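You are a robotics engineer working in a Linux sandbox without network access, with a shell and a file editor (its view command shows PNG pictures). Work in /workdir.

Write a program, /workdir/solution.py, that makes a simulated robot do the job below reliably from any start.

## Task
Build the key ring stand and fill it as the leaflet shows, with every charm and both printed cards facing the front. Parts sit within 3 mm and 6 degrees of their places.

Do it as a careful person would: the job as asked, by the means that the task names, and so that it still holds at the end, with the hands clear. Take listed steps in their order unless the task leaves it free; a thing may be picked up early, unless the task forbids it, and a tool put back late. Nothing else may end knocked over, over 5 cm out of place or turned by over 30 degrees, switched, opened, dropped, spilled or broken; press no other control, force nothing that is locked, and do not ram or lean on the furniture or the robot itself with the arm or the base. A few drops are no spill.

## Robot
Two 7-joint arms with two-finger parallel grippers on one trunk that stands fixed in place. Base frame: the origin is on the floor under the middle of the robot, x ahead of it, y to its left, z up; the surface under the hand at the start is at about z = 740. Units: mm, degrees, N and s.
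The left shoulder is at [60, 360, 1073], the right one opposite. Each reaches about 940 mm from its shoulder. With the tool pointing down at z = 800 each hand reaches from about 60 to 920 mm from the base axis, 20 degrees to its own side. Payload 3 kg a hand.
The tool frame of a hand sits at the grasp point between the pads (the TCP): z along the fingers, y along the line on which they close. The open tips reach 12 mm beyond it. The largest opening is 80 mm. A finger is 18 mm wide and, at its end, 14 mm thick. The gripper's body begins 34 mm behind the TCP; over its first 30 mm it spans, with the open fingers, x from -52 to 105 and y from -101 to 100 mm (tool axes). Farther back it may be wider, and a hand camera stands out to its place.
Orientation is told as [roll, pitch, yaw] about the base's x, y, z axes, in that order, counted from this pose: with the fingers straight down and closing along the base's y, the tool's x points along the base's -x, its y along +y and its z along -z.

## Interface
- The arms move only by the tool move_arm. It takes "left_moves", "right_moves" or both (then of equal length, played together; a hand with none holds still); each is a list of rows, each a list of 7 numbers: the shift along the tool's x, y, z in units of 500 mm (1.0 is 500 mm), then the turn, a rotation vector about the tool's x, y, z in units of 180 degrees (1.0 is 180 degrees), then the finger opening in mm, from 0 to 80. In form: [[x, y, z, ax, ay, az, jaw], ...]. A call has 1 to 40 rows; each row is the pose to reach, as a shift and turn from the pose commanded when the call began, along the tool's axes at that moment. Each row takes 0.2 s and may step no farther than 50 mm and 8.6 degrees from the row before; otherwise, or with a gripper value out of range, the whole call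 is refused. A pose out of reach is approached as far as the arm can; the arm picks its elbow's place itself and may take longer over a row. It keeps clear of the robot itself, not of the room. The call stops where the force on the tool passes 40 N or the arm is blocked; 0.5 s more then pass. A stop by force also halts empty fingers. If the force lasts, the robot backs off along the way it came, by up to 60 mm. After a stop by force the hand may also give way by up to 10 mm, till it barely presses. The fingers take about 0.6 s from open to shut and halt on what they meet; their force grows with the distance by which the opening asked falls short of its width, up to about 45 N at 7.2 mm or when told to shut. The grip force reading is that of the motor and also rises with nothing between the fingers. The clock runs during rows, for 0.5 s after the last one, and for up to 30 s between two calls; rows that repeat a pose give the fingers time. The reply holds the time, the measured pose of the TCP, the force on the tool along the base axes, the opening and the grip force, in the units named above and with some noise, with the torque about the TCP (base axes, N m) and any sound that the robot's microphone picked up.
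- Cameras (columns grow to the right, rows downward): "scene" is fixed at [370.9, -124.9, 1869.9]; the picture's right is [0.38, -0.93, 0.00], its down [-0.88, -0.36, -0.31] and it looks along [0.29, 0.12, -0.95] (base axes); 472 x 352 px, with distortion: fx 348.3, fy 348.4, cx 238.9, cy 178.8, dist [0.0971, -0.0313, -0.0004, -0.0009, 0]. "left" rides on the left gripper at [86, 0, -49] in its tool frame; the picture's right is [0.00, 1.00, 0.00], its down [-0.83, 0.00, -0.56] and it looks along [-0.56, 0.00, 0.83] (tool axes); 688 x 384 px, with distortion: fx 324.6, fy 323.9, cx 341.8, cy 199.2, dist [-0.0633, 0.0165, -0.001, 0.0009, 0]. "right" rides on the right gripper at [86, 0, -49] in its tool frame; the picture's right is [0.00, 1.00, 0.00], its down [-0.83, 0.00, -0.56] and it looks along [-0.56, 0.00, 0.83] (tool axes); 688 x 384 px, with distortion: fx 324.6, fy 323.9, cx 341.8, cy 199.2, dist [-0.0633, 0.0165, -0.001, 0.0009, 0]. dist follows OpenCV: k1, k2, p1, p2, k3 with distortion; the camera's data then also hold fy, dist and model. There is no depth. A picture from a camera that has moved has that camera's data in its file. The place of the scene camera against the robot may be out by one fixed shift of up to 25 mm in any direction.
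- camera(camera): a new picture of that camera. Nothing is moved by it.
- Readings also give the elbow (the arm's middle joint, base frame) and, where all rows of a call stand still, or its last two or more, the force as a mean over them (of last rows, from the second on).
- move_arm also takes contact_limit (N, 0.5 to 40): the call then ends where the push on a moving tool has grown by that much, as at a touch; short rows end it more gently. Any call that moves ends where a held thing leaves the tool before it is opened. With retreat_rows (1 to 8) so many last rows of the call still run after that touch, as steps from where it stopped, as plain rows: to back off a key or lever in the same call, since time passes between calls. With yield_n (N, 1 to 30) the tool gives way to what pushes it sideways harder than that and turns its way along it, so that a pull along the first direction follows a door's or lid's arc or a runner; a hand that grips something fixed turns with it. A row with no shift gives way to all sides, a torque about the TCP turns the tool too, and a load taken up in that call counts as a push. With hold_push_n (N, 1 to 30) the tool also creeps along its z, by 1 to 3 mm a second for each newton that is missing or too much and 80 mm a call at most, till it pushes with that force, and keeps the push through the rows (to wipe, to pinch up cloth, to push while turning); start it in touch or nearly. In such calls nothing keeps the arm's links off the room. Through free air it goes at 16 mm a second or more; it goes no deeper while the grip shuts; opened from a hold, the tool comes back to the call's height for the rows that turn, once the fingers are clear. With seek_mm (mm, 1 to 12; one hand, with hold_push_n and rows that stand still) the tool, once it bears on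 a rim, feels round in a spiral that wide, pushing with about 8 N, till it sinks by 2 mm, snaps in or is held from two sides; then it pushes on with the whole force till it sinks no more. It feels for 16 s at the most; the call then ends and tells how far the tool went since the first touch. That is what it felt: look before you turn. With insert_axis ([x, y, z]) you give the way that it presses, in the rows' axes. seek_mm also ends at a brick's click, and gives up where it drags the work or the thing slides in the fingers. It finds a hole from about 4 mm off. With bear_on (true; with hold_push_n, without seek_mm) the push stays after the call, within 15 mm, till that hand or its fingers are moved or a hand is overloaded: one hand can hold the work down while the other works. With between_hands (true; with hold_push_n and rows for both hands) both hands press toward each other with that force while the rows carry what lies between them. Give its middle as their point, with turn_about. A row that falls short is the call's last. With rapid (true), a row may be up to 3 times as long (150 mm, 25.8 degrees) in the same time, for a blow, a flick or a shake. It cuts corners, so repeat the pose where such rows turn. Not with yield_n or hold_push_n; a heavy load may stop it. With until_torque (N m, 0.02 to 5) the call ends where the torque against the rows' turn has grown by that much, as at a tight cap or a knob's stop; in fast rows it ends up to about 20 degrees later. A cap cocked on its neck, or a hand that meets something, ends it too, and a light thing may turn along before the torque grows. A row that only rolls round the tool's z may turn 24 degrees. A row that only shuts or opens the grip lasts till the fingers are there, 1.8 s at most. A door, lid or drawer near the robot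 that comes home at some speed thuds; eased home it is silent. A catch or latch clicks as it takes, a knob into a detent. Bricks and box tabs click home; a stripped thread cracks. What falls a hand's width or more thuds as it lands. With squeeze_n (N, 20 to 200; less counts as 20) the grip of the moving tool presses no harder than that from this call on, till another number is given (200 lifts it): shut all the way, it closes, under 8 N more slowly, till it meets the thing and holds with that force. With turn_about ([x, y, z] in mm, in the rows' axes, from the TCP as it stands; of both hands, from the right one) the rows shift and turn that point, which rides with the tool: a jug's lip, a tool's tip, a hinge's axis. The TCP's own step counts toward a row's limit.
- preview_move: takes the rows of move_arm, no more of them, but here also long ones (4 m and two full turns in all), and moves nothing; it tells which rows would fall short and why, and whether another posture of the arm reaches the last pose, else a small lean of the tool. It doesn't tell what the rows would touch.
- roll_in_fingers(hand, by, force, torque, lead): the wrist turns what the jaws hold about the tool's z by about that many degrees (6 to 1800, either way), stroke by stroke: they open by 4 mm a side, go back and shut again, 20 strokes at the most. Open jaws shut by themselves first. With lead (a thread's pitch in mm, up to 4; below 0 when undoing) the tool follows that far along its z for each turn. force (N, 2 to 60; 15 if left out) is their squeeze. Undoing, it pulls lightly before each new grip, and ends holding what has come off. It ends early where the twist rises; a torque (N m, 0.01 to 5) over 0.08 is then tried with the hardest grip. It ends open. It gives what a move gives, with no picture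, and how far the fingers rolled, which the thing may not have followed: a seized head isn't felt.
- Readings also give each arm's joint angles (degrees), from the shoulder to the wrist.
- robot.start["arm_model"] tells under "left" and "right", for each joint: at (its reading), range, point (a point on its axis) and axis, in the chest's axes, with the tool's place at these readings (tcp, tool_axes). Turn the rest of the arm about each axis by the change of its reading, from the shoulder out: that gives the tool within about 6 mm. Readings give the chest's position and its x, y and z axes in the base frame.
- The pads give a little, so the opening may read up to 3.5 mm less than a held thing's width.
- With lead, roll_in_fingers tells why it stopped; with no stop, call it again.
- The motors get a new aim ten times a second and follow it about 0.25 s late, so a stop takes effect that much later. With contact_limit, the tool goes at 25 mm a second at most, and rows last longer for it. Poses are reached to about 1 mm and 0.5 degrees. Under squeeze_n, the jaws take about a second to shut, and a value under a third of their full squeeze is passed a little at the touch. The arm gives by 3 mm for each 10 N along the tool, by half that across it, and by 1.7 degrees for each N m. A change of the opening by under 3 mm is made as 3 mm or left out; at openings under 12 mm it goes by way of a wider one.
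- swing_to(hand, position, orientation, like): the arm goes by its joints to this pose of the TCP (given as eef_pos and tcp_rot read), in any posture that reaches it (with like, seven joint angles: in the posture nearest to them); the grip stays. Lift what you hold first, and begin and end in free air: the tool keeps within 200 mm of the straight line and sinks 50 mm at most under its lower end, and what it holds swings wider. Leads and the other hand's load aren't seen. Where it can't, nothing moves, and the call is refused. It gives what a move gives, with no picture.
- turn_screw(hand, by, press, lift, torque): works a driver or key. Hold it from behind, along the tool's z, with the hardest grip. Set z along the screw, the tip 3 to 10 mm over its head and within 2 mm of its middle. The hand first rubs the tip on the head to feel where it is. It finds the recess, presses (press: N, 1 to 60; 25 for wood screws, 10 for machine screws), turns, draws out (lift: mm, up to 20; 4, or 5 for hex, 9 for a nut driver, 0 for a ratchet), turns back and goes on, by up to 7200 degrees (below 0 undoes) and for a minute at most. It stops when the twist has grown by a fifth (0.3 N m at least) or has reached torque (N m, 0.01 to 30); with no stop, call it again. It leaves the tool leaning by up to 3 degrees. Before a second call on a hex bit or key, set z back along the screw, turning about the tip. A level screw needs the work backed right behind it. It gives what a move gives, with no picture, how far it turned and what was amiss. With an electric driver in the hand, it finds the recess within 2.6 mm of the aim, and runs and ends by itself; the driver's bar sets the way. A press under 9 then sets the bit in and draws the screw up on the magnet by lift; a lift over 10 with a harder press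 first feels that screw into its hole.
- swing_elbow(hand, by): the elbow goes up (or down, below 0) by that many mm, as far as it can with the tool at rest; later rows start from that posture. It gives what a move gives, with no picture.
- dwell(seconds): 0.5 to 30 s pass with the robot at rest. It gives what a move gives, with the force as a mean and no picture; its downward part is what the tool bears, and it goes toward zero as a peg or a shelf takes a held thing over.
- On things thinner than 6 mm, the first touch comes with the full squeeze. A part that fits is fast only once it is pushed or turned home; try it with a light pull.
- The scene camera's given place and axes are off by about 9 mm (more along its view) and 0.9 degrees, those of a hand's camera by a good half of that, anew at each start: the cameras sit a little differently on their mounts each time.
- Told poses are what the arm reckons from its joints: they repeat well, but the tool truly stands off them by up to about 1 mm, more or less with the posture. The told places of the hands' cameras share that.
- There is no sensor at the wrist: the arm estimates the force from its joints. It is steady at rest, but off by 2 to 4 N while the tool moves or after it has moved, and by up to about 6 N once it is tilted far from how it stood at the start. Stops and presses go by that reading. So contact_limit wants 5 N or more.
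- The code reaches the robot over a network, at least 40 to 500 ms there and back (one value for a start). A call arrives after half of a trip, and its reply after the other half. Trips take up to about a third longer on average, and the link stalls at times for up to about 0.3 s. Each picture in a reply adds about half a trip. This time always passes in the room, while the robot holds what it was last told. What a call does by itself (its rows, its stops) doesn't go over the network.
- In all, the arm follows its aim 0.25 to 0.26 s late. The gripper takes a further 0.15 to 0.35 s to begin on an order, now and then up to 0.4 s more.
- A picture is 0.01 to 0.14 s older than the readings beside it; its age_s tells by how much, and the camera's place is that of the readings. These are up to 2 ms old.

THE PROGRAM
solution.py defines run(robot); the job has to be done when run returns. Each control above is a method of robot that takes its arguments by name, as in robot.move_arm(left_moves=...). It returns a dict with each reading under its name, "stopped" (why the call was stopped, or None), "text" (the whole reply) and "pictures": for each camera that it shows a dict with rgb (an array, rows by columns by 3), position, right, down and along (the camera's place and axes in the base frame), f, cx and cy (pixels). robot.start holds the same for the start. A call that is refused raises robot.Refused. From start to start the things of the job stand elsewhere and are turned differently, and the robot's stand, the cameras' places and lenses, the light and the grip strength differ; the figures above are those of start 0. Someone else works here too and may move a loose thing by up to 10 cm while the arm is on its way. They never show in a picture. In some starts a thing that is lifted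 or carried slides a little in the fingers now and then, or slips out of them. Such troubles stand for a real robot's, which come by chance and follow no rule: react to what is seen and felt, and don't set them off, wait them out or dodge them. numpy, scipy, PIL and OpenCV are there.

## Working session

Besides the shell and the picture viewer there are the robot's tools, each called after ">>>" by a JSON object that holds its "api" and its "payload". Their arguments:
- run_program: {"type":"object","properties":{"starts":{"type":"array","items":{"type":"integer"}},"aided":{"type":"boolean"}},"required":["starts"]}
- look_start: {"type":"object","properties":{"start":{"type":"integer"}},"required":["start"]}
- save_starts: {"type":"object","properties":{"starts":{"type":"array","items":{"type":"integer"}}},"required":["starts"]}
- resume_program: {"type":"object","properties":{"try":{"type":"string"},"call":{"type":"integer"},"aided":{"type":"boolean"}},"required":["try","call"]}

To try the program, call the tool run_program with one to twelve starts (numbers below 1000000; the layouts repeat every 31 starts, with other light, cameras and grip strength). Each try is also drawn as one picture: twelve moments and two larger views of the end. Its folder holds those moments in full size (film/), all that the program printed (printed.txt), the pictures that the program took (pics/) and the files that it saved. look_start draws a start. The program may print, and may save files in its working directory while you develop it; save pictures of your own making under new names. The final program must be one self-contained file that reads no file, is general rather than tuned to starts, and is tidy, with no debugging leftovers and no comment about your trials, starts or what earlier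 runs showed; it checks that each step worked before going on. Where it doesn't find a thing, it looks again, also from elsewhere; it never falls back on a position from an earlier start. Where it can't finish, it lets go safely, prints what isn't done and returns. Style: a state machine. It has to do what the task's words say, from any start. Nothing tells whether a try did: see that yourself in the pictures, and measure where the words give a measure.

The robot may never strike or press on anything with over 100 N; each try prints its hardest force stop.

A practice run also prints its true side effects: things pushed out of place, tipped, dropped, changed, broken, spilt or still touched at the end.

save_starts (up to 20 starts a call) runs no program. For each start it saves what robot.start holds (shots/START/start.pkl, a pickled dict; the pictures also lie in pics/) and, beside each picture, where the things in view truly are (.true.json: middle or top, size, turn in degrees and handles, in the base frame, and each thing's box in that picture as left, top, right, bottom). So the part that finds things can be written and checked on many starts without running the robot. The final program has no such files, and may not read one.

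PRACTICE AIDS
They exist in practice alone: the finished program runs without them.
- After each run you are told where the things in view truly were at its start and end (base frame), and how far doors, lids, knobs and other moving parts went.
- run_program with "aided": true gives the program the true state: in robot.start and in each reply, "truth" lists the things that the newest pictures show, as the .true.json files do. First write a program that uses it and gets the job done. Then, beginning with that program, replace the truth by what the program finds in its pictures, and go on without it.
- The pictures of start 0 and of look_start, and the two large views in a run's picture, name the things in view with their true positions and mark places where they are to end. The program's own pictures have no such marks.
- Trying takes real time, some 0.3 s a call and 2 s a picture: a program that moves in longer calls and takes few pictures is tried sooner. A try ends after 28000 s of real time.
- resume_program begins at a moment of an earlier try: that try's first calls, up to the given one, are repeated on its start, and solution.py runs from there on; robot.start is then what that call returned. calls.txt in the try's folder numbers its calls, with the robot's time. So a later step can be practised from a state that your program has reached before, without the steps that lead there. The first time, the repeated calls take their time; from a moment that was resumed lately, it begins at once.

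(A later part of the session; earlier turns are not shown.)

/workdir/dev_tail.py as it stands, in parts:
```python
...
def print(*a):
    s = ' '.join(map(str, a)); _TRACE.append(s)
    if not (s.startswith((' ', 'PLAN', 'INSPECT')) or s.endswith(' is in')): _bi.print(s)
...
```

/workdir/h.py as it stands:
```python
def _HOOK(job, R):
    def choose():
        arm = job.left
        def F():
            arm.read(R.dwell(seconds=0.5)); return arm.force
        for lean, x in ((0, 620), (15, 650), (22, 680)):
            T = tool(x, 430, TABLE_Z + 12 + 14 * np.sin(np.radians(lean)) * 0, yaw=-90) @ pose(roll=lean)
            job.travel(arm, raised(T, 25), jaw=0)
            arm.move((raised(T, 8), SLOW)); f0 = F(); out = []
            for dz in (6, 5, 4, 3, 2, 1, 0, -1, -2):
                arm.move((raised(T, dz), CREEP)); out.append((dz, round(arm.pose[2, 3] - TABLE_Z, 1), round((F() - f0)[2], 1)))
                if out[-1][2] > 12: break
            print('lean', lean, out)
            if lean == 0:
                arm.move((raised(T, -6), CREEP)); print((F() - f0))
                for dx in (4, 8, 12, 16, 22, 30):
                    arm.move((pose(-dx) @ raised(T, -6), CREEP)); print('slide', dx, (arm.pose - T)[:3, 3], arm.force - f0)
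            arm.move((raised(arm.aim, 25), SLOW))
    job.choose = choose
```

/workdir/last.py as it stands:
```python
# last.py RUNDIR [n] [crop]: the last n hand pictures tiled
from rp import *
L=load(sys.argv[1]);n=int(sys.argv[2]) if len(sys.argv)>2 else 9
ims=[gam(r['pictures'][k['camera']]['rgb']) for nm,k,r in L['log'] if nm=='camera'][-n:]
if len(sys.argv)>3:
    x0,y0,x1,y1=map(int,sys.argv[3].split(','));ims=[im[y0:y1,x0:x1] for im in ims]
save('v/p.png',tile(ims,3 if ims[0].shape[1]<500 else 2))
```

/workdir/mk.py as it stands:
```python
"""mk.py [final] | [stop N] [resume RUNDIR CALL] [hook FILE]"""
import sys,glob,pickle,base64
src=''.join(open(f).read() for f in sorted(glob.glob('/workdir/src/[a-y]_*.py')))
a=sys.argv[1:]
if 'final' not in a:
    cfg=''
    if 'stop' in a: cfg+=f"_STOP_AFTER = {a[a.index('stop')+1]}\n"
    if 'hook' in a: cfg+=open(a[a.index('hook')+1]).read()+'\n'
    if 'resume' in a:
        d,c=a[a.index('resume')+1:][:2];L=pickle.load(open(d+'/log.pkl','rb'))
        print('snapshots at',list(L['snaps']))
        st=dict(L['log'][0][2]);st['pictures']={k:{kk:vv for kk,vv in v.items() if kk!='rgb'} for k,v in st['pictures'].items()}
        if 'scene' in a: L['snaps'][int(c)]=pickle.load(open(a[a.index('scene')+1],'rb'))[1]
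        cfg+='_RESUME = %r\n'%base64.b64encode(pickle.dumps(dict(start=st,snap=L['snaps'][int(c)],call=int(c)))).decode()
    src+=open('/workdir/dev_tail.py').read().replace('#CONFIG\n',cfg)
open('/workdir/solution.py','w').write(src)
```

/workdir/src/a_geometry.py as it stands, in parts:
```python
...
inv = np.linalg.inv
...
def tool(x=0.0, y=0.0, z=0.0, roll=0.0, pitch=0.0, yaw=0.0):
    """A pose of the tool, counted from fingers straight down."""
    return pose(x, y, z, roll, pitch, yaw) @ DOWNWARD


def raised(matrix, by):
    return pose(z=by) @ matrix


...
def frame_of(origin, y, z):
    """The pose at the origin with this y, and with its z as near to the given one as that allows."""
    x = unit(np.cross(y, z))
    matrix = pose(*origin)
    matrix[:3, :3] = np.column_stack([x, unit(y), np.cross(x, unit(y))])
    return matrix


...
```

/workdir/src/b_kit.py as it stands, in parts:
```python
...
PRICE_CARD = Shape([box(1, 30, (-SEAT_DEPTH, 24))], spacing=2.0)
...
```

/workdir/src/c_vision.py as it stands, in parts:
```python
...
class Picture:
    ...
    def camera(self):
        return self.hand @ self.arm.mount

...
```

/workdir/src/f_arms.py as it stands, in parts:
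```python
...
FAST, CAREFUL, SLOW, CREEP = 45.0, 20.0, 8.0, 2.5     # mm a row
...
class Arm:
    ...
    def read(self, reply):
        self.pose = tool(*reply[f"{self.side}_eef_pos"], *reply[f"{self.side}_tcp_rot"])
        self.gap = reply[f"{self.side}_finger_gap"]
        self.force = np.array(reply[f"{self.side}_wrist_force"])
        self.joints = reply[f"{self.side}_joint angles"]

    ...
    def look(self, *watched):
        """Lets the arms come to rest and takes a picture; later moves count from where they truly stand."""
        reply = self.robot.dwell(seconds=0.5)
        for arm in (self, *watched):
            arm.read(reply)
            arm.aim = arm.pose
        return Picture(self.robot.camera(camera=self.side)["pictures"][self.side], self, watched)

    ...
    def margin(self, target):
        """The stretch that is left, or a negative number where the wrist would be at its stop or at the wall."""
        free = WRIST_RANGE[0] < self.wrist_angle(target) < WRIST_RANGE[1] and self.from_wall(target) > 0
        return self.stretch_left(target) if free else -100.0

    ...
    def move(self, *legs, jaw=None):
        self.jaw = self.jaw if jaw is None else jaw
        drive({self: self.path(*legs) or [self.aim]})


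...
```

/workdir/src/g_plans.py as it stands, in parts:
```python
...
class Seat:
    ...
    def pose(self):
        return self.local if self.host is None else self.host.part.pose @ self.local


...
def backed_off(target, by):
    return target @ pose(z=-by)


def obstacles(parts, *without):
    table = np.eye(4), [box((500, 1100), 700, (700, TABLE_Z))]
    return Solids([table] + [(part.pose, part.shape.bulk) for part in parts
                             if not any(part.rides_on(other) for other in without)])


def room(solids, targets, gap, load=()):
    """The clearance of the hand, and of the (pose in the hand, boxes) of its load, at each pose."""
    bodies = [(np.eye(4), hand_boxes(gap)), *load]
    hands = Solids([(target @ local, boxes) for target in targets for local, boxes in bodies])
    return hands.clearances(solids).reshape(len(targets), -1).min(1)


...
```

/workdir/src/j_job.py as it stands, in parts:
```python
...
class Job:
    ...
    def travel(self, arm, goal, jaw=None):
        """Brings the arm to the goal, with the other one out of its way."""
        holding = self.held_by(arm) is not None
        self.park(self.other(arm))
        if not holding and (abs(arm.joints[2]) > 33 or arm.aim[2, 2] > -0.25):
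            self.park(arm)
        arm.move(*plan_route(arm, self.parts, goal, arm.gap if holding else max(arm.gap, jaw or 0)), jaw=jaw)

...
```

```bash
cd /workdir && cat > hs.py <<'E'
def _HOOK(job, R):
    def choose():
        arm, card = job.left, job.just_found[0]
        corners = card.shape.boxes[0]; half, up = np.ptp(corners, axis=0) / 2, np.sign(card.pose[2, 0]) * np.eye(3)[0]
        outs = [*np.eye(3)[1:], *-np.eye(3)[1:]]
        outward = max(outs, key=lambda o: (card.pose[:3, :3] @ o) @ _OUT)
        edge = frame_of(corners.mean(0) + outward * half - up, up, -outward)
        length = 2 * np.abs(outward) @ half; lying = card.pose @ edge
        askew = np.degrees(np.arcsin(lying[2, 0]))
        def hand(lifted, inward, bite, off, aside):
            return (lying @ pose(z=length, roll=lifted) @ pose(aside, 0, inward - length, roll=_SLANT - lifted)
                    @ pose(0, off, pitch=-askew) @ pose(z=bite - 12, yaw=turn))
        solids = obstacles(job.parts, card); best = []
        for turn in (0, 180):
            for aside in np.arange(-20, 21, 1.0):
                for bite in np.arange(1, 8, 0.5):
                    T = hand(0, -3, bite, _OPEN / 2, aside)
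                    if arm.margin(T) > 3 and room(solids, [T], _OPEN)[0] > 0.3: best.append((bite, turn, aside))
        bite, turn, aside = max(best); print('bite', bite, turn, aside)
        T = hand(0, -3, bite, _OPEN / 2, aside); print(T[:3, 3], T[:3, 2])
        job.travel(arm, backed_off(T, 30), jaw=_OPEN); arm.look()
        arm.move((T, SLOW)); R.camera(camera='left')
        _DO(arm, R, lambda lifted, inward, off=_OPEN / 2, b=bite: hand(lifted, inward, b, off, aside), bite)
    job.choose = choose
def _friction(arm, R, hand, bite):
    arm.move((hand(0, 2), CREEP)); R.camera(camera='left')
    for a, b in ((0, 4), (4, 10), (10, 20), (20, 35), (35, _SLANT - 5)):
        arm.move(*((hand(l, 2 + 8 * min(l, 20) / 20), CREEP) for l in np.linspace(a, b, 4)[1:])); R.camera(camera='left')
    arm.move(jaw=0); print('gap', arm.gap); R.camera(camera='left')
E
cp hs.py h.py; echo "_OUT=[0,1,0];_SLANT=66;_OPEN=30;_DO=_friction" >> h.py
python mk.py resume runs/028_start109 185 scene v/sc_028_start109_185.pkl hook h.py
```

```text
snapshots at [25, 44, 55, 72, 91, 108, 127, 146, 164, 185]
```

>>> {"api": "resume_program", "payload": {"try": "028_start109", "call": 185}}

```text
start 109: the program ran to its end; ended at 373 s after 19 calls; force stops 0; side effects: none; picture: runs/032_start109/film.png
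truly, at the start (base frame, mm): key ring stand base middle [735.0, -30.0, 759.0], turned -90.0 degrees; stepped side middle [795.0, -230.0, 802.0], turned -90.0 degrees; stepped side middle [795.0, -300.0, 802.0], turned -90.0 degrees; slotted rail middle [564.0, -216.0, 761.0], turned -97.0 degrees; slotted rail middle [633.0, -359.0, 761.0], turned 93.0 degrees; slotted rail middle [686.0, -325.0, 761.0], turned -90.0 degrees; carded pig key ring middle [659.0, 238.0, 791.0], turned -90.0 degrees; carded pig key ring middle [584.0, 302.0, 791.0], turned -90.0 degrees; carded pig key ring middle [734.0, 366.0, 791.0], turned -90.0 degrees; carded bear key ring middle [584.0, 174.0, 791.0], turned -90.0 degrees; carded bear key ring middle [734.0, 238.0, 791.0], turned -90.0 degrees; carded bear key ring middle [659.0, 366.0, 791.0], turned -90.0 degrees; carded cat key ring middle [584.0, 366.0, 791.0], turned -90.0 degrees; carded cat key ring middle [659.0, 174.0, 791.0], turned -90.0 degrees; carded cat key ring middle [734.0, 302.0, 791.0], turned -90.0 degrees; carded frog key ring middle [659.0, 302.0, 791.0], turned -90.0 degrees
truly, at the end (base frame, mm): key ring stand base middle [709.0, -2.0, 759.0], turned -92.0 degrees; stepped side middle [707.0, -87.0, 802.0], turned -91.0 degrees; stepped side middle [711.0, 83.0, 802.0], turned -91.0 degrees; slotted rail middle [661.0, 0.0, 795.0], turned -91.0 degrees; slotted rail middle [709.0, -1.0, 823.0], turned -91.0 degrees; slotted rail middle [757.0, -2.0, 851.0], turned -91.0 degrees; carded pig key ring middle [658.0, 238.0, 791.0], turned -90.0 degrees; carded pig key ring middle [584.0, 302.0, 791.0], turned -90.0 degrees; carded pig key ring middle [734.0, 365.0, 791.0], turned -90.0 degrees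; carded bear key ring middle [583.0, 174.0, 791.0], turned -90.0 degrees; carded bear key ring middle [733.0, 238.0, 791.0], turned -90.0 degrees; carded bear key ring middle [659.0, 366.0, 791.0], turned -90.0 degrees; carded cat key ring middle [584.0, 366.0, 791.0], turned -90.0 degrees; carded cat key ring middle [658.0, 174.0, 791.0], turned -90.0 degrees; carded cat key ring middle [734.0, 301.0, 791.0], turned -90.0 degrees; carded frog key ring middle [659.0, 302.0, 791.0], turned -90.0 degrees
bite 6.5 180 11.0
[791.57 379.71 777.63] [-0.02 -0.39 -0.92]
gap 0.0
END 373.0
```

```bash
cd /workdir && python last.py runs/032_start109 9 130,60,560,384
```

```text
(no output)
```

View /workdir/v/p.png

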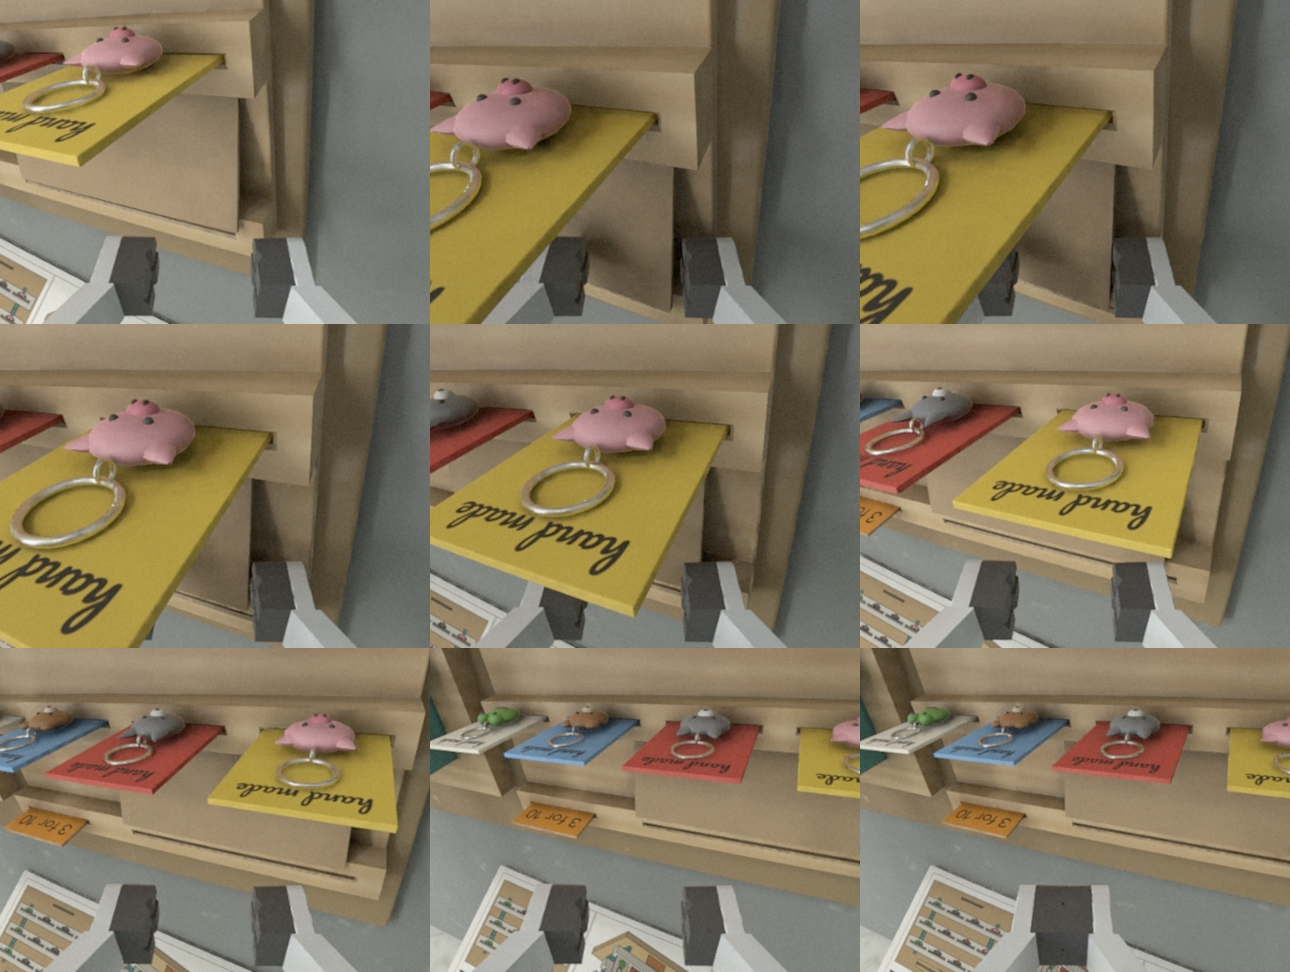

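```bash
cd /workdir && cat >> hs.py <<'E'
def _jam(arm, R, hand, bite):
    gap = lambda l: bite * np.tan(np.radians(_SLANT - l)) + 2 / np.cos(np.radians(_SLANT - l))
    arm.move((hand(0, 0, gap(0) / 2), CREEP)); R.camera(camera='left')
    for jaw in _JAWS:
        arm.move(jaw=jaw); arm.read(R.dwell(seconds=0.5)); print('jaw', jaw, arm.gap, arm.force, arm.pose[:3, 3], gap(0)); R.camera(camera='left')
    for a, b in ((0, 6), (6, 20), (20, _SLANT)):
        arm.move(*((hand(l, 0, gap(l) / 2), CREEP) for l in np.linspace(a, b, 4)[1:])); print(b, arm.gap, arm.force); R.camera(camera='left')
E
cp hs.py h.py; echo "_OUT=[0,1,0];_SLANT=66;_OPEN=26;_DO=_jam;_JAWS=[22,18.5,15,12,0]" >> h.py
python mk.py resume runs/028_start109 185 scene v/sc_028_start109_185.pkl hook h.py
```

```text
snapshots at [25, 44, 55, 72, 91, 108, 127, 146, 164, 185]
```

>>> {"api": "resume_program", "payload": {"try": "028_start109", "call": 185}}

```text
start 109: the program ran to its end; ended at 384 s after 29 calls; force stops 0; side effects: none; picture: runs/033_start109/film.png
truly, at the start (base frame, mm): key ring stand base middle [735.0, -30.0, 759.0], turned -90.0 degrees; stepped side middle [795.0, -230.0, 802.0], turned -90.0 degrees; stepped side middle [795.0, -300.0, 802.0], turned -90.0 degrees; slotted rail middle [564.0, -216.0, 761.0], turned -97.0 degrees; slotted rail middle [633.0, -359.0, 761.0], turned 93.0 degrees; slotted rail middle [686.0, -325.0, 761.0], turned -90.0 degrees; carded pig key ring middle [659.0, 238.0, 791.0], turned -90.0 degrees; carded pig key ring middle [584.0, 302.0, 791.0], turned -90.0 degrees; carded pig key ring middle [734.0, 366.0, 791.0], turned -90.0 degrees; carded bear key ring middle [584.0, 174.0, 791.0], turned -90.0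 degrees; carded bear key ring middle [734.0, 238.0, 791.0], turned -90.0 degrees; carded bear key ring middle [659.0, 366.0, 791.0], turned -90.0 degrees; carded cat key ring middle [584.0, 366.0, 791.0], turned -90.0 degrees; carded cat key ring middle [659.0, 174.0, 791.0], turned -90.0 degrees; carded cat key ring middle [734.0, 302.0, 791.0], turned -90.0 degrees; carded frog key ring middle [659.0, 302.0, 791.0], turned -90.0 degrees
truly, at the end (base frame, mm): key ring stand base middle [709.0, -2.0, 759.0], turned -92.0 degrees; stepped side middle [707.0, -87.0, 802.0], turned -91.0 degrees; stepped side middle [711.0, 83.0, 802.0], turned -92.0 degrees; slotted rail middle [661.0, 0.0, 795.0], turned -91.0 degrees; slotted rail middle [709.0, -1.0, 823.0], turned -91.0 degrees; slotted rail middle [757.0, -2.0, 851.0], turned -91.0 degrees; carded pig key ring middle [660.0, 237.0, 791.0], turned -91.0 degrees; carded pig key ring middle [586.0, 301.0, 791.0], turned -91.0 degrees; carded pig key ring middle [737.0, 364.0, 791.0], turned -91.0 degrees; carded bear key ring middle [585.0, 173.0, 791.0], turned -91.0 degrees; carded bear key ring middle [735.0, 235.0, 791.0], turned -91.0 degrees; carded bear key ring middle [666.0, 364.0, 791.0], turned -91.0 degrees; carded cat key ring middle [587.0, 365.0, 791.0], turned -91.0 degrees; carded cat key ring middle [660.0, 172.0, 791.0], turned -91.0 degrees; carded cat key ring middle [736.0, 299.0, 791.0], turned -91.0 degrees; carded frog key ring middle [661.0, 301.0, 791.0], turned -91.0 degrees
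bite 6.5 180 11.0
[791.82 381.54 776.86] [-0.02 -0.39 -0.92]
jaw 22 22.1 [-2.3 -2.3  3.9] [792.  381.2 776.1] 19.516425701525883
jaw 18.5 19.6 [-2.8 -0.5  4.2] [792.2 381.9 776.3] 19.516425701525883
jaw 15 17.1 [-2.7 -0.1  4.2] [792.2 382.3 776.6] 19.516425701525883
jaw 12 14.6 [-3.1  0.6  5.1] [792.5 383.  777.3] 19.516425701525883
jaw 0 0.0 [-3.3  0.1  9.3] [793.2 383.  779.9] 19.516425701525883
6 0.0 [-1.1 -0.5  0. ]
20 0.0 [-1.3 -0.4  0.2]
66 0.0 [-0.5 -0.3  0. ]
END 383.7
```

```bash
cd /workdir && python last.py runs/033_start109 9 200,180,500,384;  grep "dwel" runs/033_start109/trace.txt
```

```text
    #187 347s dwel l n0 [792.9 392.6 804.6] e [ 0.4 -0.5  0.1  0.  -0.1 -0.3] F [-1.7 -0.8  0.5] gap 26.0 0.0 
    #194 353s dwel l n0 [792.  381.2 776.1] e [-0.3 -0.3  0.5 -0.1 -0.   0.1] F [-2.3 -2.3  3.9] gap 22.1 0.9 
    #197 356s dwel l n0 [792.2 381.9 776.3] e [-0.1  0.4  0.7 -0.3 -0.1  0.1] F [-2.8 -0.5  4.2] gap 19.6 6.0 
    #200 359s dwel l n0 [792.2 382.3 776.6] e [-0.1  0.8  1.  -0.6 -0.2 -0. ] F [-2.7 -0.1  4.2] gap 17.1 8.9 
    #203 362s dwel l n0 [792.5 383.  777.3] e [ 0.2  1.5  1.7 -0.7  0.  -0.2] F [-3.1  0.6  5.1] gap 14.6 9.5 
    #206 365s dwel l n0 [793.2 383.  779.9] e [ 0.9  1.5  4.3 -0.1 -0.5  0.2] F [-3.3  0.1  9.3] gap 0.0 30.1 
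```

View /workdir/v/p.png

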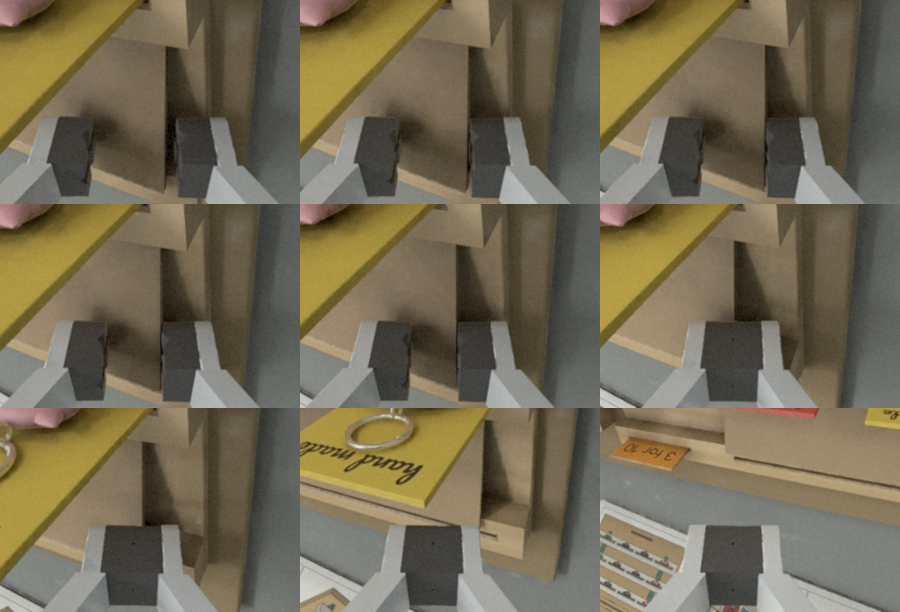

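```bash
cd /workdir && cat > h.py <<'E'
def _HOOK(job, R):
    def choose():
        arm, card = job.left, job.just_found[0]
        def F():
            arm.read(R.dwell(seconds=0.5)); return arm.force
        n = card.pose[:3, 0] * np.sign(card.pose[2, 0]); c = card.middle + n * 1 + np.array([0, -10, 0]) + np.cross([0, 1, 0], n) * -2
        T = frame_of(c, np.array([0, 1.0, 0]), -n) @ pose(z=-12.5)
        print(T[:3, 3], room(obstacles(job.parts, card), [T, pose(y=-30) @ T], 30))
        job.travel(arm, backed_off(T, 30), jaw=30); arm.look()
        arm.move((backed_off(T, 3), SLOW)); f0 = F(); R.camera(camera='left')
        arm.move((backed_off(T, -4), CREEP)); print(F() - f0, (inv(T) @ arm.pose)[:3, 3])
        for dy in (5, 10, 15, 22, 30):
            arm.move((pose(y=-dy) @ backed_off(T, -4), CREEP)); print('slide', dy, (arm.pose - T)[:3, 3], (arm.force - f0) @ T[:3, :3]); R.camera(camera='left')
        arm.move((backed_off(arm.aim, 35), SLOW)); R.camera(camera='left')
    job.choose = choose
E
python mk.py resume runs/028_start109 185 scene v/sc_028_start109_185.pkl hook h.py
```

```text
snapshots at [25, 44, 55, 72, 91, 108, 127, 146, 164, 185]
```

>>> {"api": "resume_program", "payload": {"try": "028_start109", "call": 185}}

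```text
start 109: the program ran to its end; ended at 364 s after 20 calls; force stops 0; side effects: none; picture: runs/034_start109/film.png
truly, at the start (base frame, mm): key ring stand base middle [735.0, -30.0, 759.0], turned -90.0 degrees; stepped side middle [795.0, -230.0, 802.0], turned -90.0 degrees; stepped side middle [795.0, -300.0, 802.0], turned -90.0 degrees; slotted rail middle [564.0, -216.0, 761.0], turned -97.0 degrees; slotted rail middle [633.0, -359.0, 761.0], turned 93.0 degrees; slotted rail middle [686.0, -325.0, 761.0], turned -90.0 degrees; carded pig key ring middle [659.0, 238.0, 791.0], turned -90.0 degrees; carded pig key ring middle [584.0, 302.0, 791.0], turned -90.0 degrees; carded pig key ring middle [734.0, 366.0, 791.0], turned -90.0 degrees; carded bear key ring middle [584.0, 174.0, 791.0], turned -90.0 degrees; carded bear key ring middle [734.0, 238.0, 791.0], turned -90.0 degrees; carded bear key ring middle [659.0, 366.0, 791.0], turned -90.0 degrees; carded cat key ring middle [584.0, 366.0, 791.0], turned -90.0 degrees; carded cat key ring middle [659.0, 174.0, 791.0], turned -90.0 degrees; carded cat key ring middle [734.0, 302.0, 791.0], turned -90.0 degrees; carded frog key ring middle [659.0, 302.0, 791.0], turned -90.0 degrees
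truly, at the end (base frame, mm): key ring stand base middle [709.0, -2.0, 759.0], turned -91.0 degrees; stepped side middle [707.0, -87.0, 802.0], turned -91.0 degrees; stepped side middle [711.0, 83.0, 802.0], turned -91.0 degrees; slotted rail middle [661.0, 0.0, 795.0], turned -91.0 degrees; slotted rail middle [709.0, -2.0, 823.0], turned -91.0 degrees; slotted rail middle [757.0, -2.0, 851.0], turned -91.0 degrees; carded pig key ring middle [643.0, 222.0, 791.0], turned -90.0 degrees; carded pig key ring middle [718.0, 349.0, 791.0], turned -90.0 degrees; carded bear key ring middle [568.0, 157.0, 791.0], turned -90.0 degrees; carded bear key ring middle [718.0, 222.0, 791.0], turned -90.0 degrees; carded cat key ring middle [643.0, 158.0, 791.0], turned -90.0 degrees; carded cat key ring middle [718.0, 285.0, 791.0], turned -90.0 degrees; carded frog key ring middle [718.0, 158.0, 791.0], turned -90.0 degrees; carded frog key ring middle [568.0, 221.0, 791.0], turned -90.0 degrees; sign post middle [790.0, -4.0, 849.0], turned 89.0 degrees; black sign middle [769.0, 300.0, 764.0], turned -90.0 degrees
[776.77 313.21 776.36] [-11.71 -11.7 ]
[-5.4  0.1 -4.2] [-2.31 -0.71 -1.68]
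slide 5 [ 1.93 -1.21  2.24] [5.32 7.4  2.81]
slide 10 [ 3.03 -7.41  2.44] [2.9  6.   4.71]
slide 15 [  3.03 -12.81   2.44] [4.54 5.3  3.93]
slide 22 [  2.83 -18.21   2.44] [4.33 7.8  4.53]
slide 30 [  3.33 -26.71   2.54] [4.74 7.1  4.81]
END 364.0
```

```bash
cd /workdir && python last.py runs/034_start109 8 100,130,590,384
```

```text
(no output)
```

View /workdir/v/p.png

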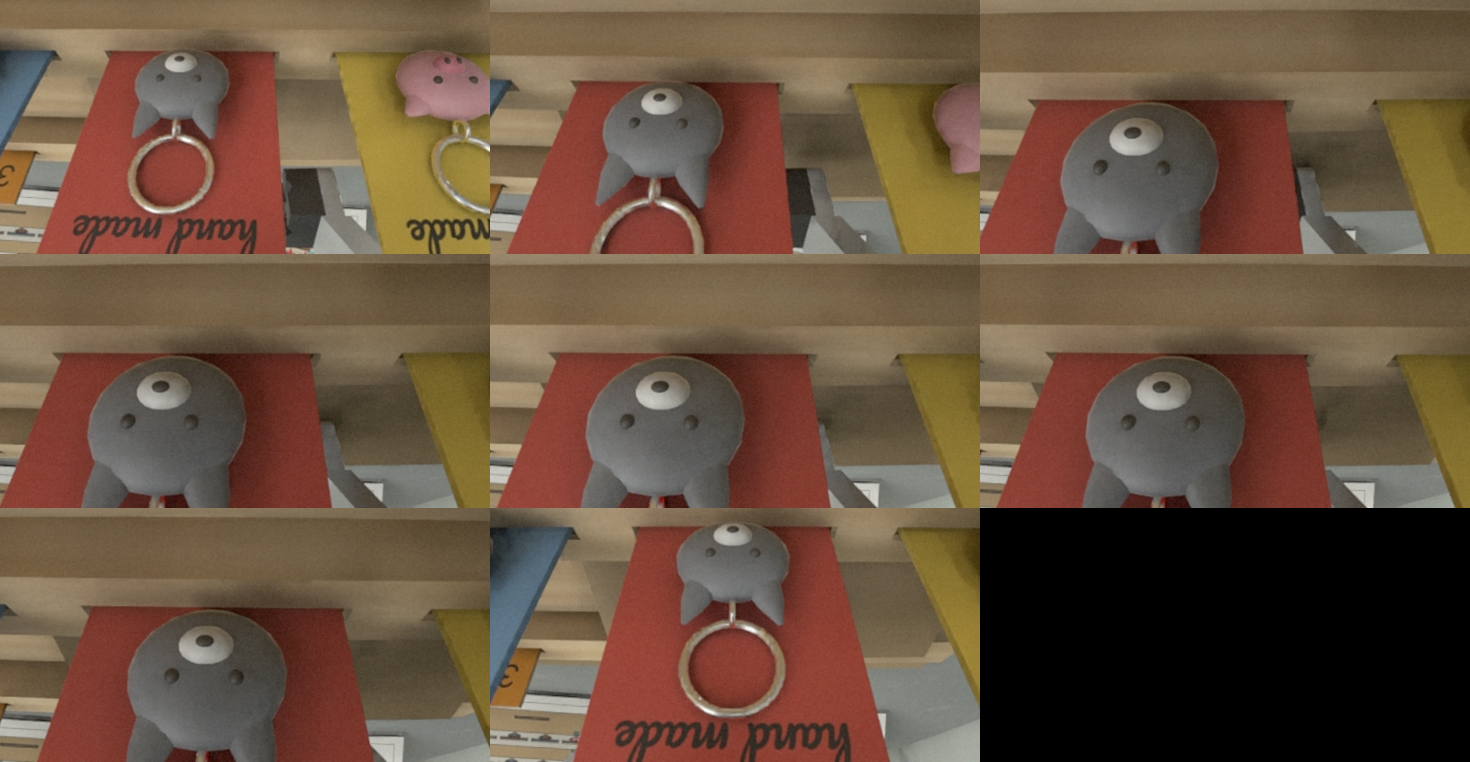

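```bash
cd /workdir && cat > h.py <<'E'
def _HOOK(job, R):
    def choose():
        arm, card = job.left, job.just_found[0]
        def F():
            arm.read(R.dwell(seconds=0.5)); return arm.force
        price = [p for p in job.parts if p.shape is PRICE_CARD][0]
        T = price.pose @ tool(0, 0, 32, yaw=-90)
        print(room(obstacles(job.parts, price), [T, raised(T, -15)], 14))
        job.travel(arm, backed_off(T, 30), jaw=14); arm.look(); arm.move((T, SLOW)); arm.move(jaw=0); f0 = F()
        for dz in (3, 6, 9, 12, 15):
            arm.move((raised(T, -dz), CREEP)); print('push', dz, (F() - f0), (arm.pose - T)[:3, 3])
        arm.move(jaw=14); arm.move((backed_off(T, 30), SLOW))
        n = card.pose[:3, 0] * np.sign(card.pose[2, 0]); c = card.middle + n + np.array([0, -10, 0]) + np.array([6, 0, 6 * 0.35])
        T = tool(c[0] - 9, c[1], c[2] + 12.5)
        print(T[:3, 3], room(obstacles(job.parts, card), [T, pose(y=-30) @ T], 30))
        job.travel(arm, backed_off(T, 30), jaw=30); arm.look()
        arm.move((backed_off(T, 3), SLOW)); f0 = F(); R.camera(camera='left')
        arm.move((backed_off(T, -2), CREEP)); print(F() - f0, (arm.pose - T)[:3, 3])
        for dy in (5, 10, 15, 22, 30):
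            arm.move((pose(y=-dy) @ backed_off(T, -2), CREEP)); print('slide', dy, (arm.pose - T)[:3, 3], (arm.force - f0)); R.camera(camera='left')
        arm.move((backed_off(arm.aim, 35), SLOW)); R.camera(camera='left')
    job.choose = choose
E
python mk.py resume runs/028_start109 185 scene v/sc_028_start109_185.pkl hook h.py
```

```text
snapshots at [25, 44, 55, 72, 91, 108, 127, 146, 164, 185]
```

>>> {"api": "resume_program", "payload": {"try": "028_start109", "call": 185}}

```text
start 109: the program ran to its end; ended at 388 s after 38 calls; force stops 0; side effects: none; picture: runs/035_start109/film.png
truly, at the start (base frame, mm): key ring stand base middle [735.0, -30.0, 759.0], turned -90.0 degrees; stepped side middle [795.0, -230.0, 802.0], turned -90.0 degrees; stepped side middle [795.0, -300.0, 802.0], turned -90.0 degrees; slotted rail middle [564.0, -216.0, 761.0], turned -97.0 degrees; slotted rail middle [633.0, -359.0, 761.0], turned 93.0 degrees; slotted rail middle [686.0, -325.0, 761.0], turned -90.0 degrees; carded pig key ring middle [659.0, 238.0, 791.0], turned -90.0 degrees; carded pig key ring middle [584.0, 302.0, 791.0], turned -90.0 degrees; carded pig key ring middle [734.0, 366.0, 791.0], turned -90.0 degrees; carded bear key ring middle [584.0, 174.0, 791.0], turned -90.0 degrees; carded bear key ring middle [734.0, 238.0, 791.0], turned -90.0 degrees; carded bear key ring middle [659.0, 366.0, 791.0], turned -90.0 degrees; carded cat key ring middle [584.0, 366.0, 791.0], turned -90.0 degrees; carded cat key ring middle [659.0, 174.0, 791.0], turned -90.0 degrees; carded cat key ring middle [734.0, 302.0, 791.0], turned -90.0 degrees; carded frog key ring middle [659.0, 302.0, 791.0], turned -90.0 degrees
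truly, at the end (base frame, mm): key ring stand base middle [709.0, -2.0, 759.0], turned -92.0 degrees; stepped side middle [707.0, -87.0, 802.0], turned -91.0 degrees; stepped side middle [711.0, 83.0, 802.0], turned -92.0 degrees; slotted rail middle [661.0, 0.0, 795.0], turned -91.0 degrees; slotted rail middle [709.0, -2.0, 823.0], turned -91.0 degrees; slotted rail middle [757.0, -2.0, 851.0], turned -91.0 degrees; carded pig key ring middle [659.0, 238.0, 791.0], turned -90.0 degrees; carded pig key ring middle [584.0, 302.0, 791.0], turned -90.0 degrees; carded pig key ring middle [734.0, 365.0, 791.0], turned -90.0 degrees; carded bear key ring middle [584.0, 174.0, 791.0], turned -90.0 degrees; carded bear key ring middle [734.0, 237.0, 791.0], turned -90.0 degrees; carded cat key ring middle [584.0, 366.0, 791.0], turned -90.0 degrees; carded cat key ring middle [659.0, 174.0, 791.0], turned -90.0 degrees; carded cat key ring middle [734.0, 301.0, 791.0], turned -90.0 degrees; carded frog key ring middle [659.0, 302.0, 791.0], turned -90.0 degrees; carded frog key ring middle [734.0, 173.0, 791.0], turned -90.0 degrees
[12.05 -2.95]
push 3 [0.3 0.4 4.6] [ 0.4   0.15 -0.01]
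push 6 [-0.7  0.8  8.9] [ 1.4   0.15 -0.01]
push 9 [-1.3  1.3 13.4] [ 1.8  -0.05 -0.11]
push 12 [-2.1  0.4 17.8] [ 2.4  -0.15 -0.21]
push 15 [-1.9  0.9 22.2] [ 3.1  -0.25 -0.31]
[779.76 313.21 779.8 ] [11.63 11.64]
[-0.7  0.3  2.8] [ 0.34  0.49 -1.  ]
slide 5 [ 0.24 -3.91 -1.1 ] [-0.1  2.1  3.1]
slide 10 [-0.16 -9.11 -1.1 ] [0.9 1.8 2.8]
slide 15 [  0.04 -14.21  -1.1 ] [0.5 1.3 3.1]
slide 22 [ -0.56 -21.41  -1.2 ] [-0.2  1.6  2.8]
slide 30 [  0.14 -29.31  -1.3 ] [0.3 1.6 2.7]
END 387.6
```

```bash
cd /workdir && python last.py runs/035_start109 8 0,130,688,384
```

```text
(no output)
```

View /workdir/v/p.png

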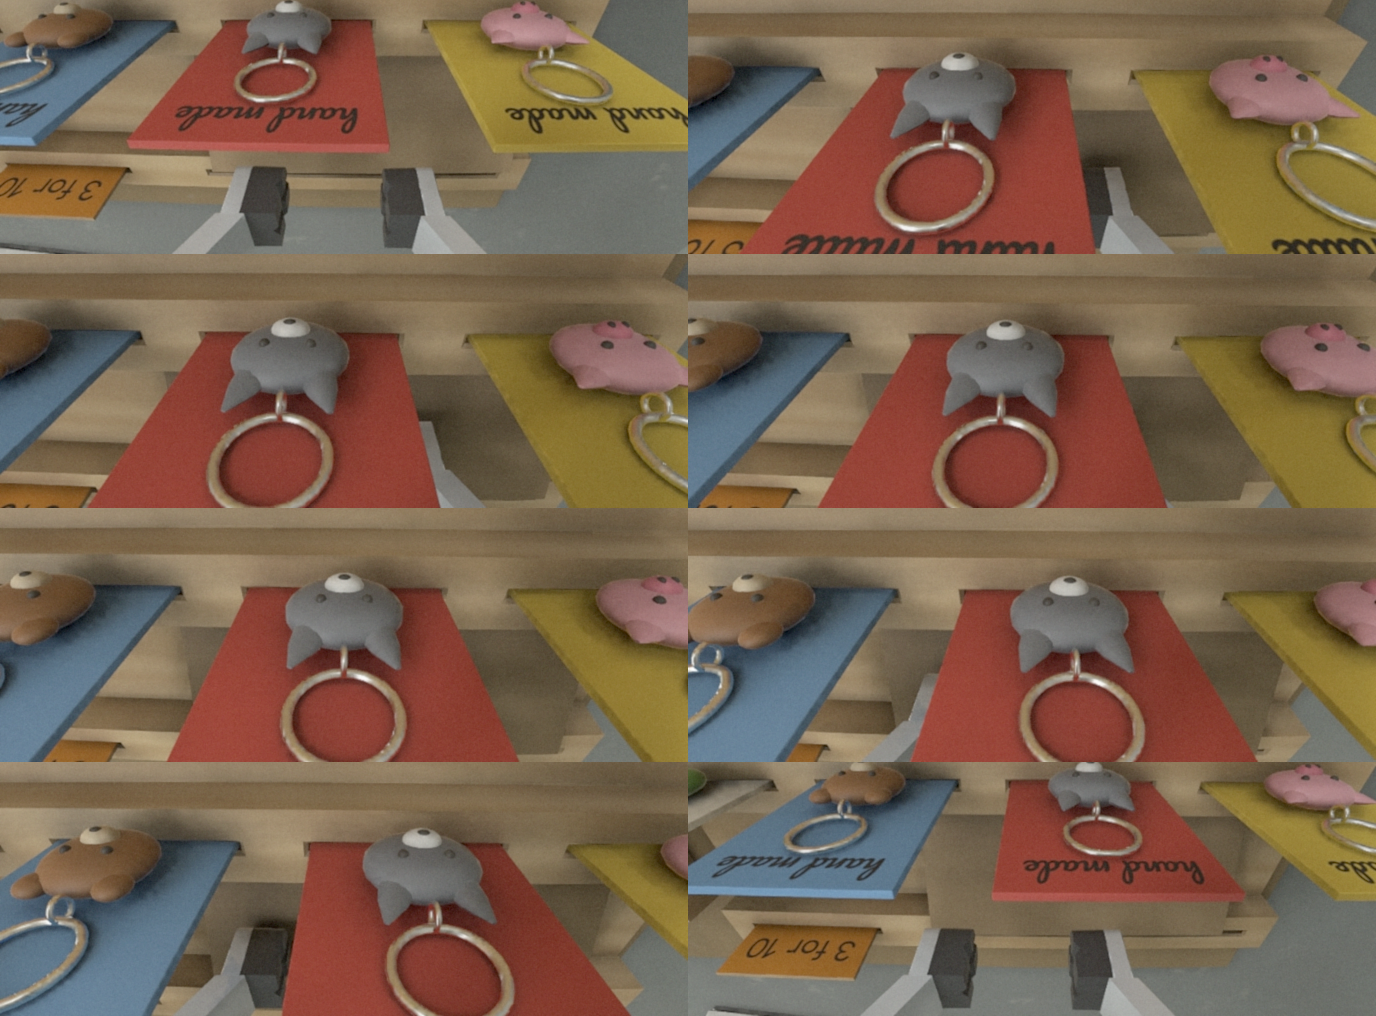

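```bash
cd /workdir && ls runs | tr '\n' ' '; echo; for d in runs/02[0-38]_* runs/01*; do f=$d/trace.txt; [ -f $f ] || f=$d/printed.txt; n=$(grep -c -E "gone from|left the|leaves|slipp|FOUND" $f 2>/dev/null); [ "$n" != "0" ] && [ -n "$n" ] && { echo "== $d"; grep -E "gone from|left the|leaves|slipp|FOUND" $f | cut -c1-220 | head -8; }; done
```

```text
002_start1 005_start1 006_start1 007_start15 008_start15 009_start15 009_start23 010_start9 011_start0 011_start1 011_start13 011_start16 011_start19 011_start21 011_start28 011_start5 012_start0 013_start0 014_start0 015_start0 016_start0 017_start0 018_start1 018_start13 018_start5 019_start13 019_start15 019_start26 019_start8 020_start15 020_start19 020_start26 021_start13 021_start19 022_start31 022_start32 022_start44 022_start46 022_start50 022_start57 023_start64 023_start65 023_start66 023_start68 023_start69 023_start71 023_start72 023_start73 023_start74 023_start76 023_start79 023_start80 024_start74 025_start0 025_start1 025_start13 025_start16 025_start21 025_start28 025_start5 025_start9 026_start74 027_start74 028_start100 028_start105 028_start109 028_start110 028_start113 028_start95 029_start109 030_start109 031_start109 032_start109 033_start109 034_start109 035_start109 
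== runs/020_start19
    #63 86s move r n8 [ 744.3 -147.2  809.5] e [ 7.3 -5.  -3.  -0.3 -1.   7.6] F [-0.8  1.1 -0.5] gap 0.0 17.9 stopped in row 7 (right hand): the held thing left the tool; the commanded pose is now the measured one
drag: stopped in row 7 (right hand): the held thing left the tool; the commanded pose is now the measured one
    #86 117s move r n9 [ 735.1 -151.9  809.6] e [15.3  5.9 -0.7 -0.3 -0.3 26.7] F [-0.2  2.5 -1.1] gap 0.0 18.2 stopped in row 5 (right hand): the held thing left the tool; the commanded pose is now the measured one
drag: stopped in row 5 (right hand): the held thing left the tool; the commanded pose is now the measured one
== runs/023_start64
    #98 143s move l n11 [ 559.  -226.2  858.6] e [ -82.7 -222.9   39.    -0.1   -0.1    6.6] F [-0.8  0.3 -1.3] gap 0.0 32.0 stopped in row 4 (left hand): the held thing left the tool; the commanded pose is now the measu
set_in: stopped in row 4 (left hand): the held thing left the tool; the commanded pose is now the measured one
== runs/023_start68
    #151 230s move l n16 [814.8 340.4 980.8] e [ 66.4 330.9 -27.9  -0.3  -0.2   2.2] F [ 0.2 -0.2  1.3] gap 0.0 28.2 stopped in row 5 (left hand): the held thing left the tool; the commanded pose is now the measured one
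set_in: stopped in row 5 (left hand): the held thing left the tool; the commanded pose is now the measured one
== runs/023_start69
    #143 261s move r n35 [ 628.3 -221.3  927.6] e [ -32.1 -110.7   80.     0.4    0.3 -178.1] F [-0.7  0.1 -0.5] gap 0.0 20.7 stopped in row 4 (right hand): the held thing left the tool; the commanded pose is now the mea
set_in: stopped in row 4 (right hand): the held thing left the tool; the commanded pose is now the measured one
== runs/023_start71
    #200 278s move l n4 [589.8 173.9 844.1] e [-0.  -0.1 -0.3  0.3 -0.   0.1] F [-1.   0.6 -0.3] gap 0.0 27.2 stopped in row 4 (left hand): the held thing left the tool; the commanded pose is now the measured one
take: stopped in row 4 (left hand): the held thing left the tool; the commanded pose is now the measured one
== runs/023_start73
    #160 289s move l n16 [ 804.   286.6 1029.4] e [ 60.3 276.2  20.5  -0.   -0.3   0.7] F [ 0.7  0.6 -0.1] gap 0.0 32.1 stopped in row 8 (left hand): the held thing left the tool; the commanded pose is now the measured o
set_in: stopped in row 8 (left hand): the held thing left the tool; the commanded pose is now the measured one
    #223 395s move l n4 [589.5 365.6 843.3] e [ 0.1 -0.  -0.1  0.2  0.   0.1] F [ 0.4 -0.9 -0.9] gap 0.0 31.0 stopped in row 4 (left hand): the held thing left the tool; the commanded pose is now the measured one
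take: stopped in row 4 (left hand): the held thing left the tool; the commanded pose is now the measured one
    #450 813s move l n13 [728.9 333.5 950. ] e [ 65.3 245.3  40.7   0.1  -0.4   0.9] F [ 1.1 -0.2  1. ] gap 0.0 30.4 stopped in row 6 (left hand): the held thing left the tool; the commanded pose is now the measured one
set_in: stopped in row 6 (left hand): the held thing left the tool; the commanded pose is now the measured one
== runs/023_start79
    #130 191s move r n4 [ 735.1 -430.6  789.2] e [ 0.1 -0.8 -0.2 -0.1 -0.1  0.1] F [ 0.8  1.4 -1.2] gap 0.0 22.8 stopped in row 4 (right hand): the held thing left the tool; the commanded pose is now the measured one
take: stopped in row 4 (right hand): the held thing left the tool; the commanded pose is now the measured one
== runs/028_start105
    #358 618s move l n5 [663.8 240.3 850.6] e [-0.2  0.  -0.1 -0.3  0.2 -0.1] F [ 0.2 -0.8  0.4] gap 0.0 24.1 stopped in row 5 (left hand): the held thing left the tool; the commanded pose is now the measured one
take: stopped in row 5 (left hand): the held thing left the tool; the commanded pose is now the measured one
FOUND white seated [662. 252. 791.] x [ 1.   -0.    0.06] z [-0.06 -0.    1.  ]
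== runs/028_start109
    #79 138s move r n22 [ 792.6 -300.9  924.2] e [  84.1 -383.4   87.4    0.     0.1    1.2] F [ 0.8 -1.4 -0.1] gap 0.0 30.2 stopped in row 3 (right hand): the held thing left the tool; the commanded pose is now the meas
set_in: stopped in row 3 (right hand): the held thing left the tool; the commanded pose is now the measured one
FOUND side fallen [ 772. -306.  812.] x [ 0.96  0.03 -0.28] z [ 0.28 -0.11  0.95]
    #173 321s move l n16 [ 813.2  307.7 1030.8] e [ 21.8 300.3  19.8   0.2  -0.5   1.1] F [-1.7 -1.3  0.4] gap 0.0 30.1 stopped in row 8 (left hand): the held thing left the tool; the commanded pose is now the measured o
set_in: stopped in row 8 (left hand): the held thing left the tool; the commanded pose is now the measured one
FOUND sign fallen [847. 345. 747.] x [-0.04  0.01  1.  ] z [ 1.   -0.    0.04]
== runs/028_start110
    #242 431s move l n14 [645.  136.1 906.5] e [-26.9 160.   18.5   0.3  -0.3   0.8] F [-0.8  0.5 -1.1] gap 0.0 23.9 stopped in row 9 (left hand): the held thing left the tool; the commanded pose is now the measured one
set_in: stopped in row 9 (left hand): the held thing left the tool; the commanded pose is now the measured one
FOUND red fallen [617. 210. 785.] x [0.9  0.02 0.44] z [-0.44 -0.01  0.9 ]
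== runs/017_start0
    #495 808s move l n17 [ 615.7   -6.2 1030.5] e [ 1.8 -2.3  0.5 -0.1  0.1 -1.7] F [ 0.7 -0.5  1.3] gap 0.0 34.9 stopped in row 17 (left hand): the held thing left the tool; the commanded pose is now the measured one
search: stopped in row 17 (left hand): the held thing left the tool; the commanded pose is now the measured one
```

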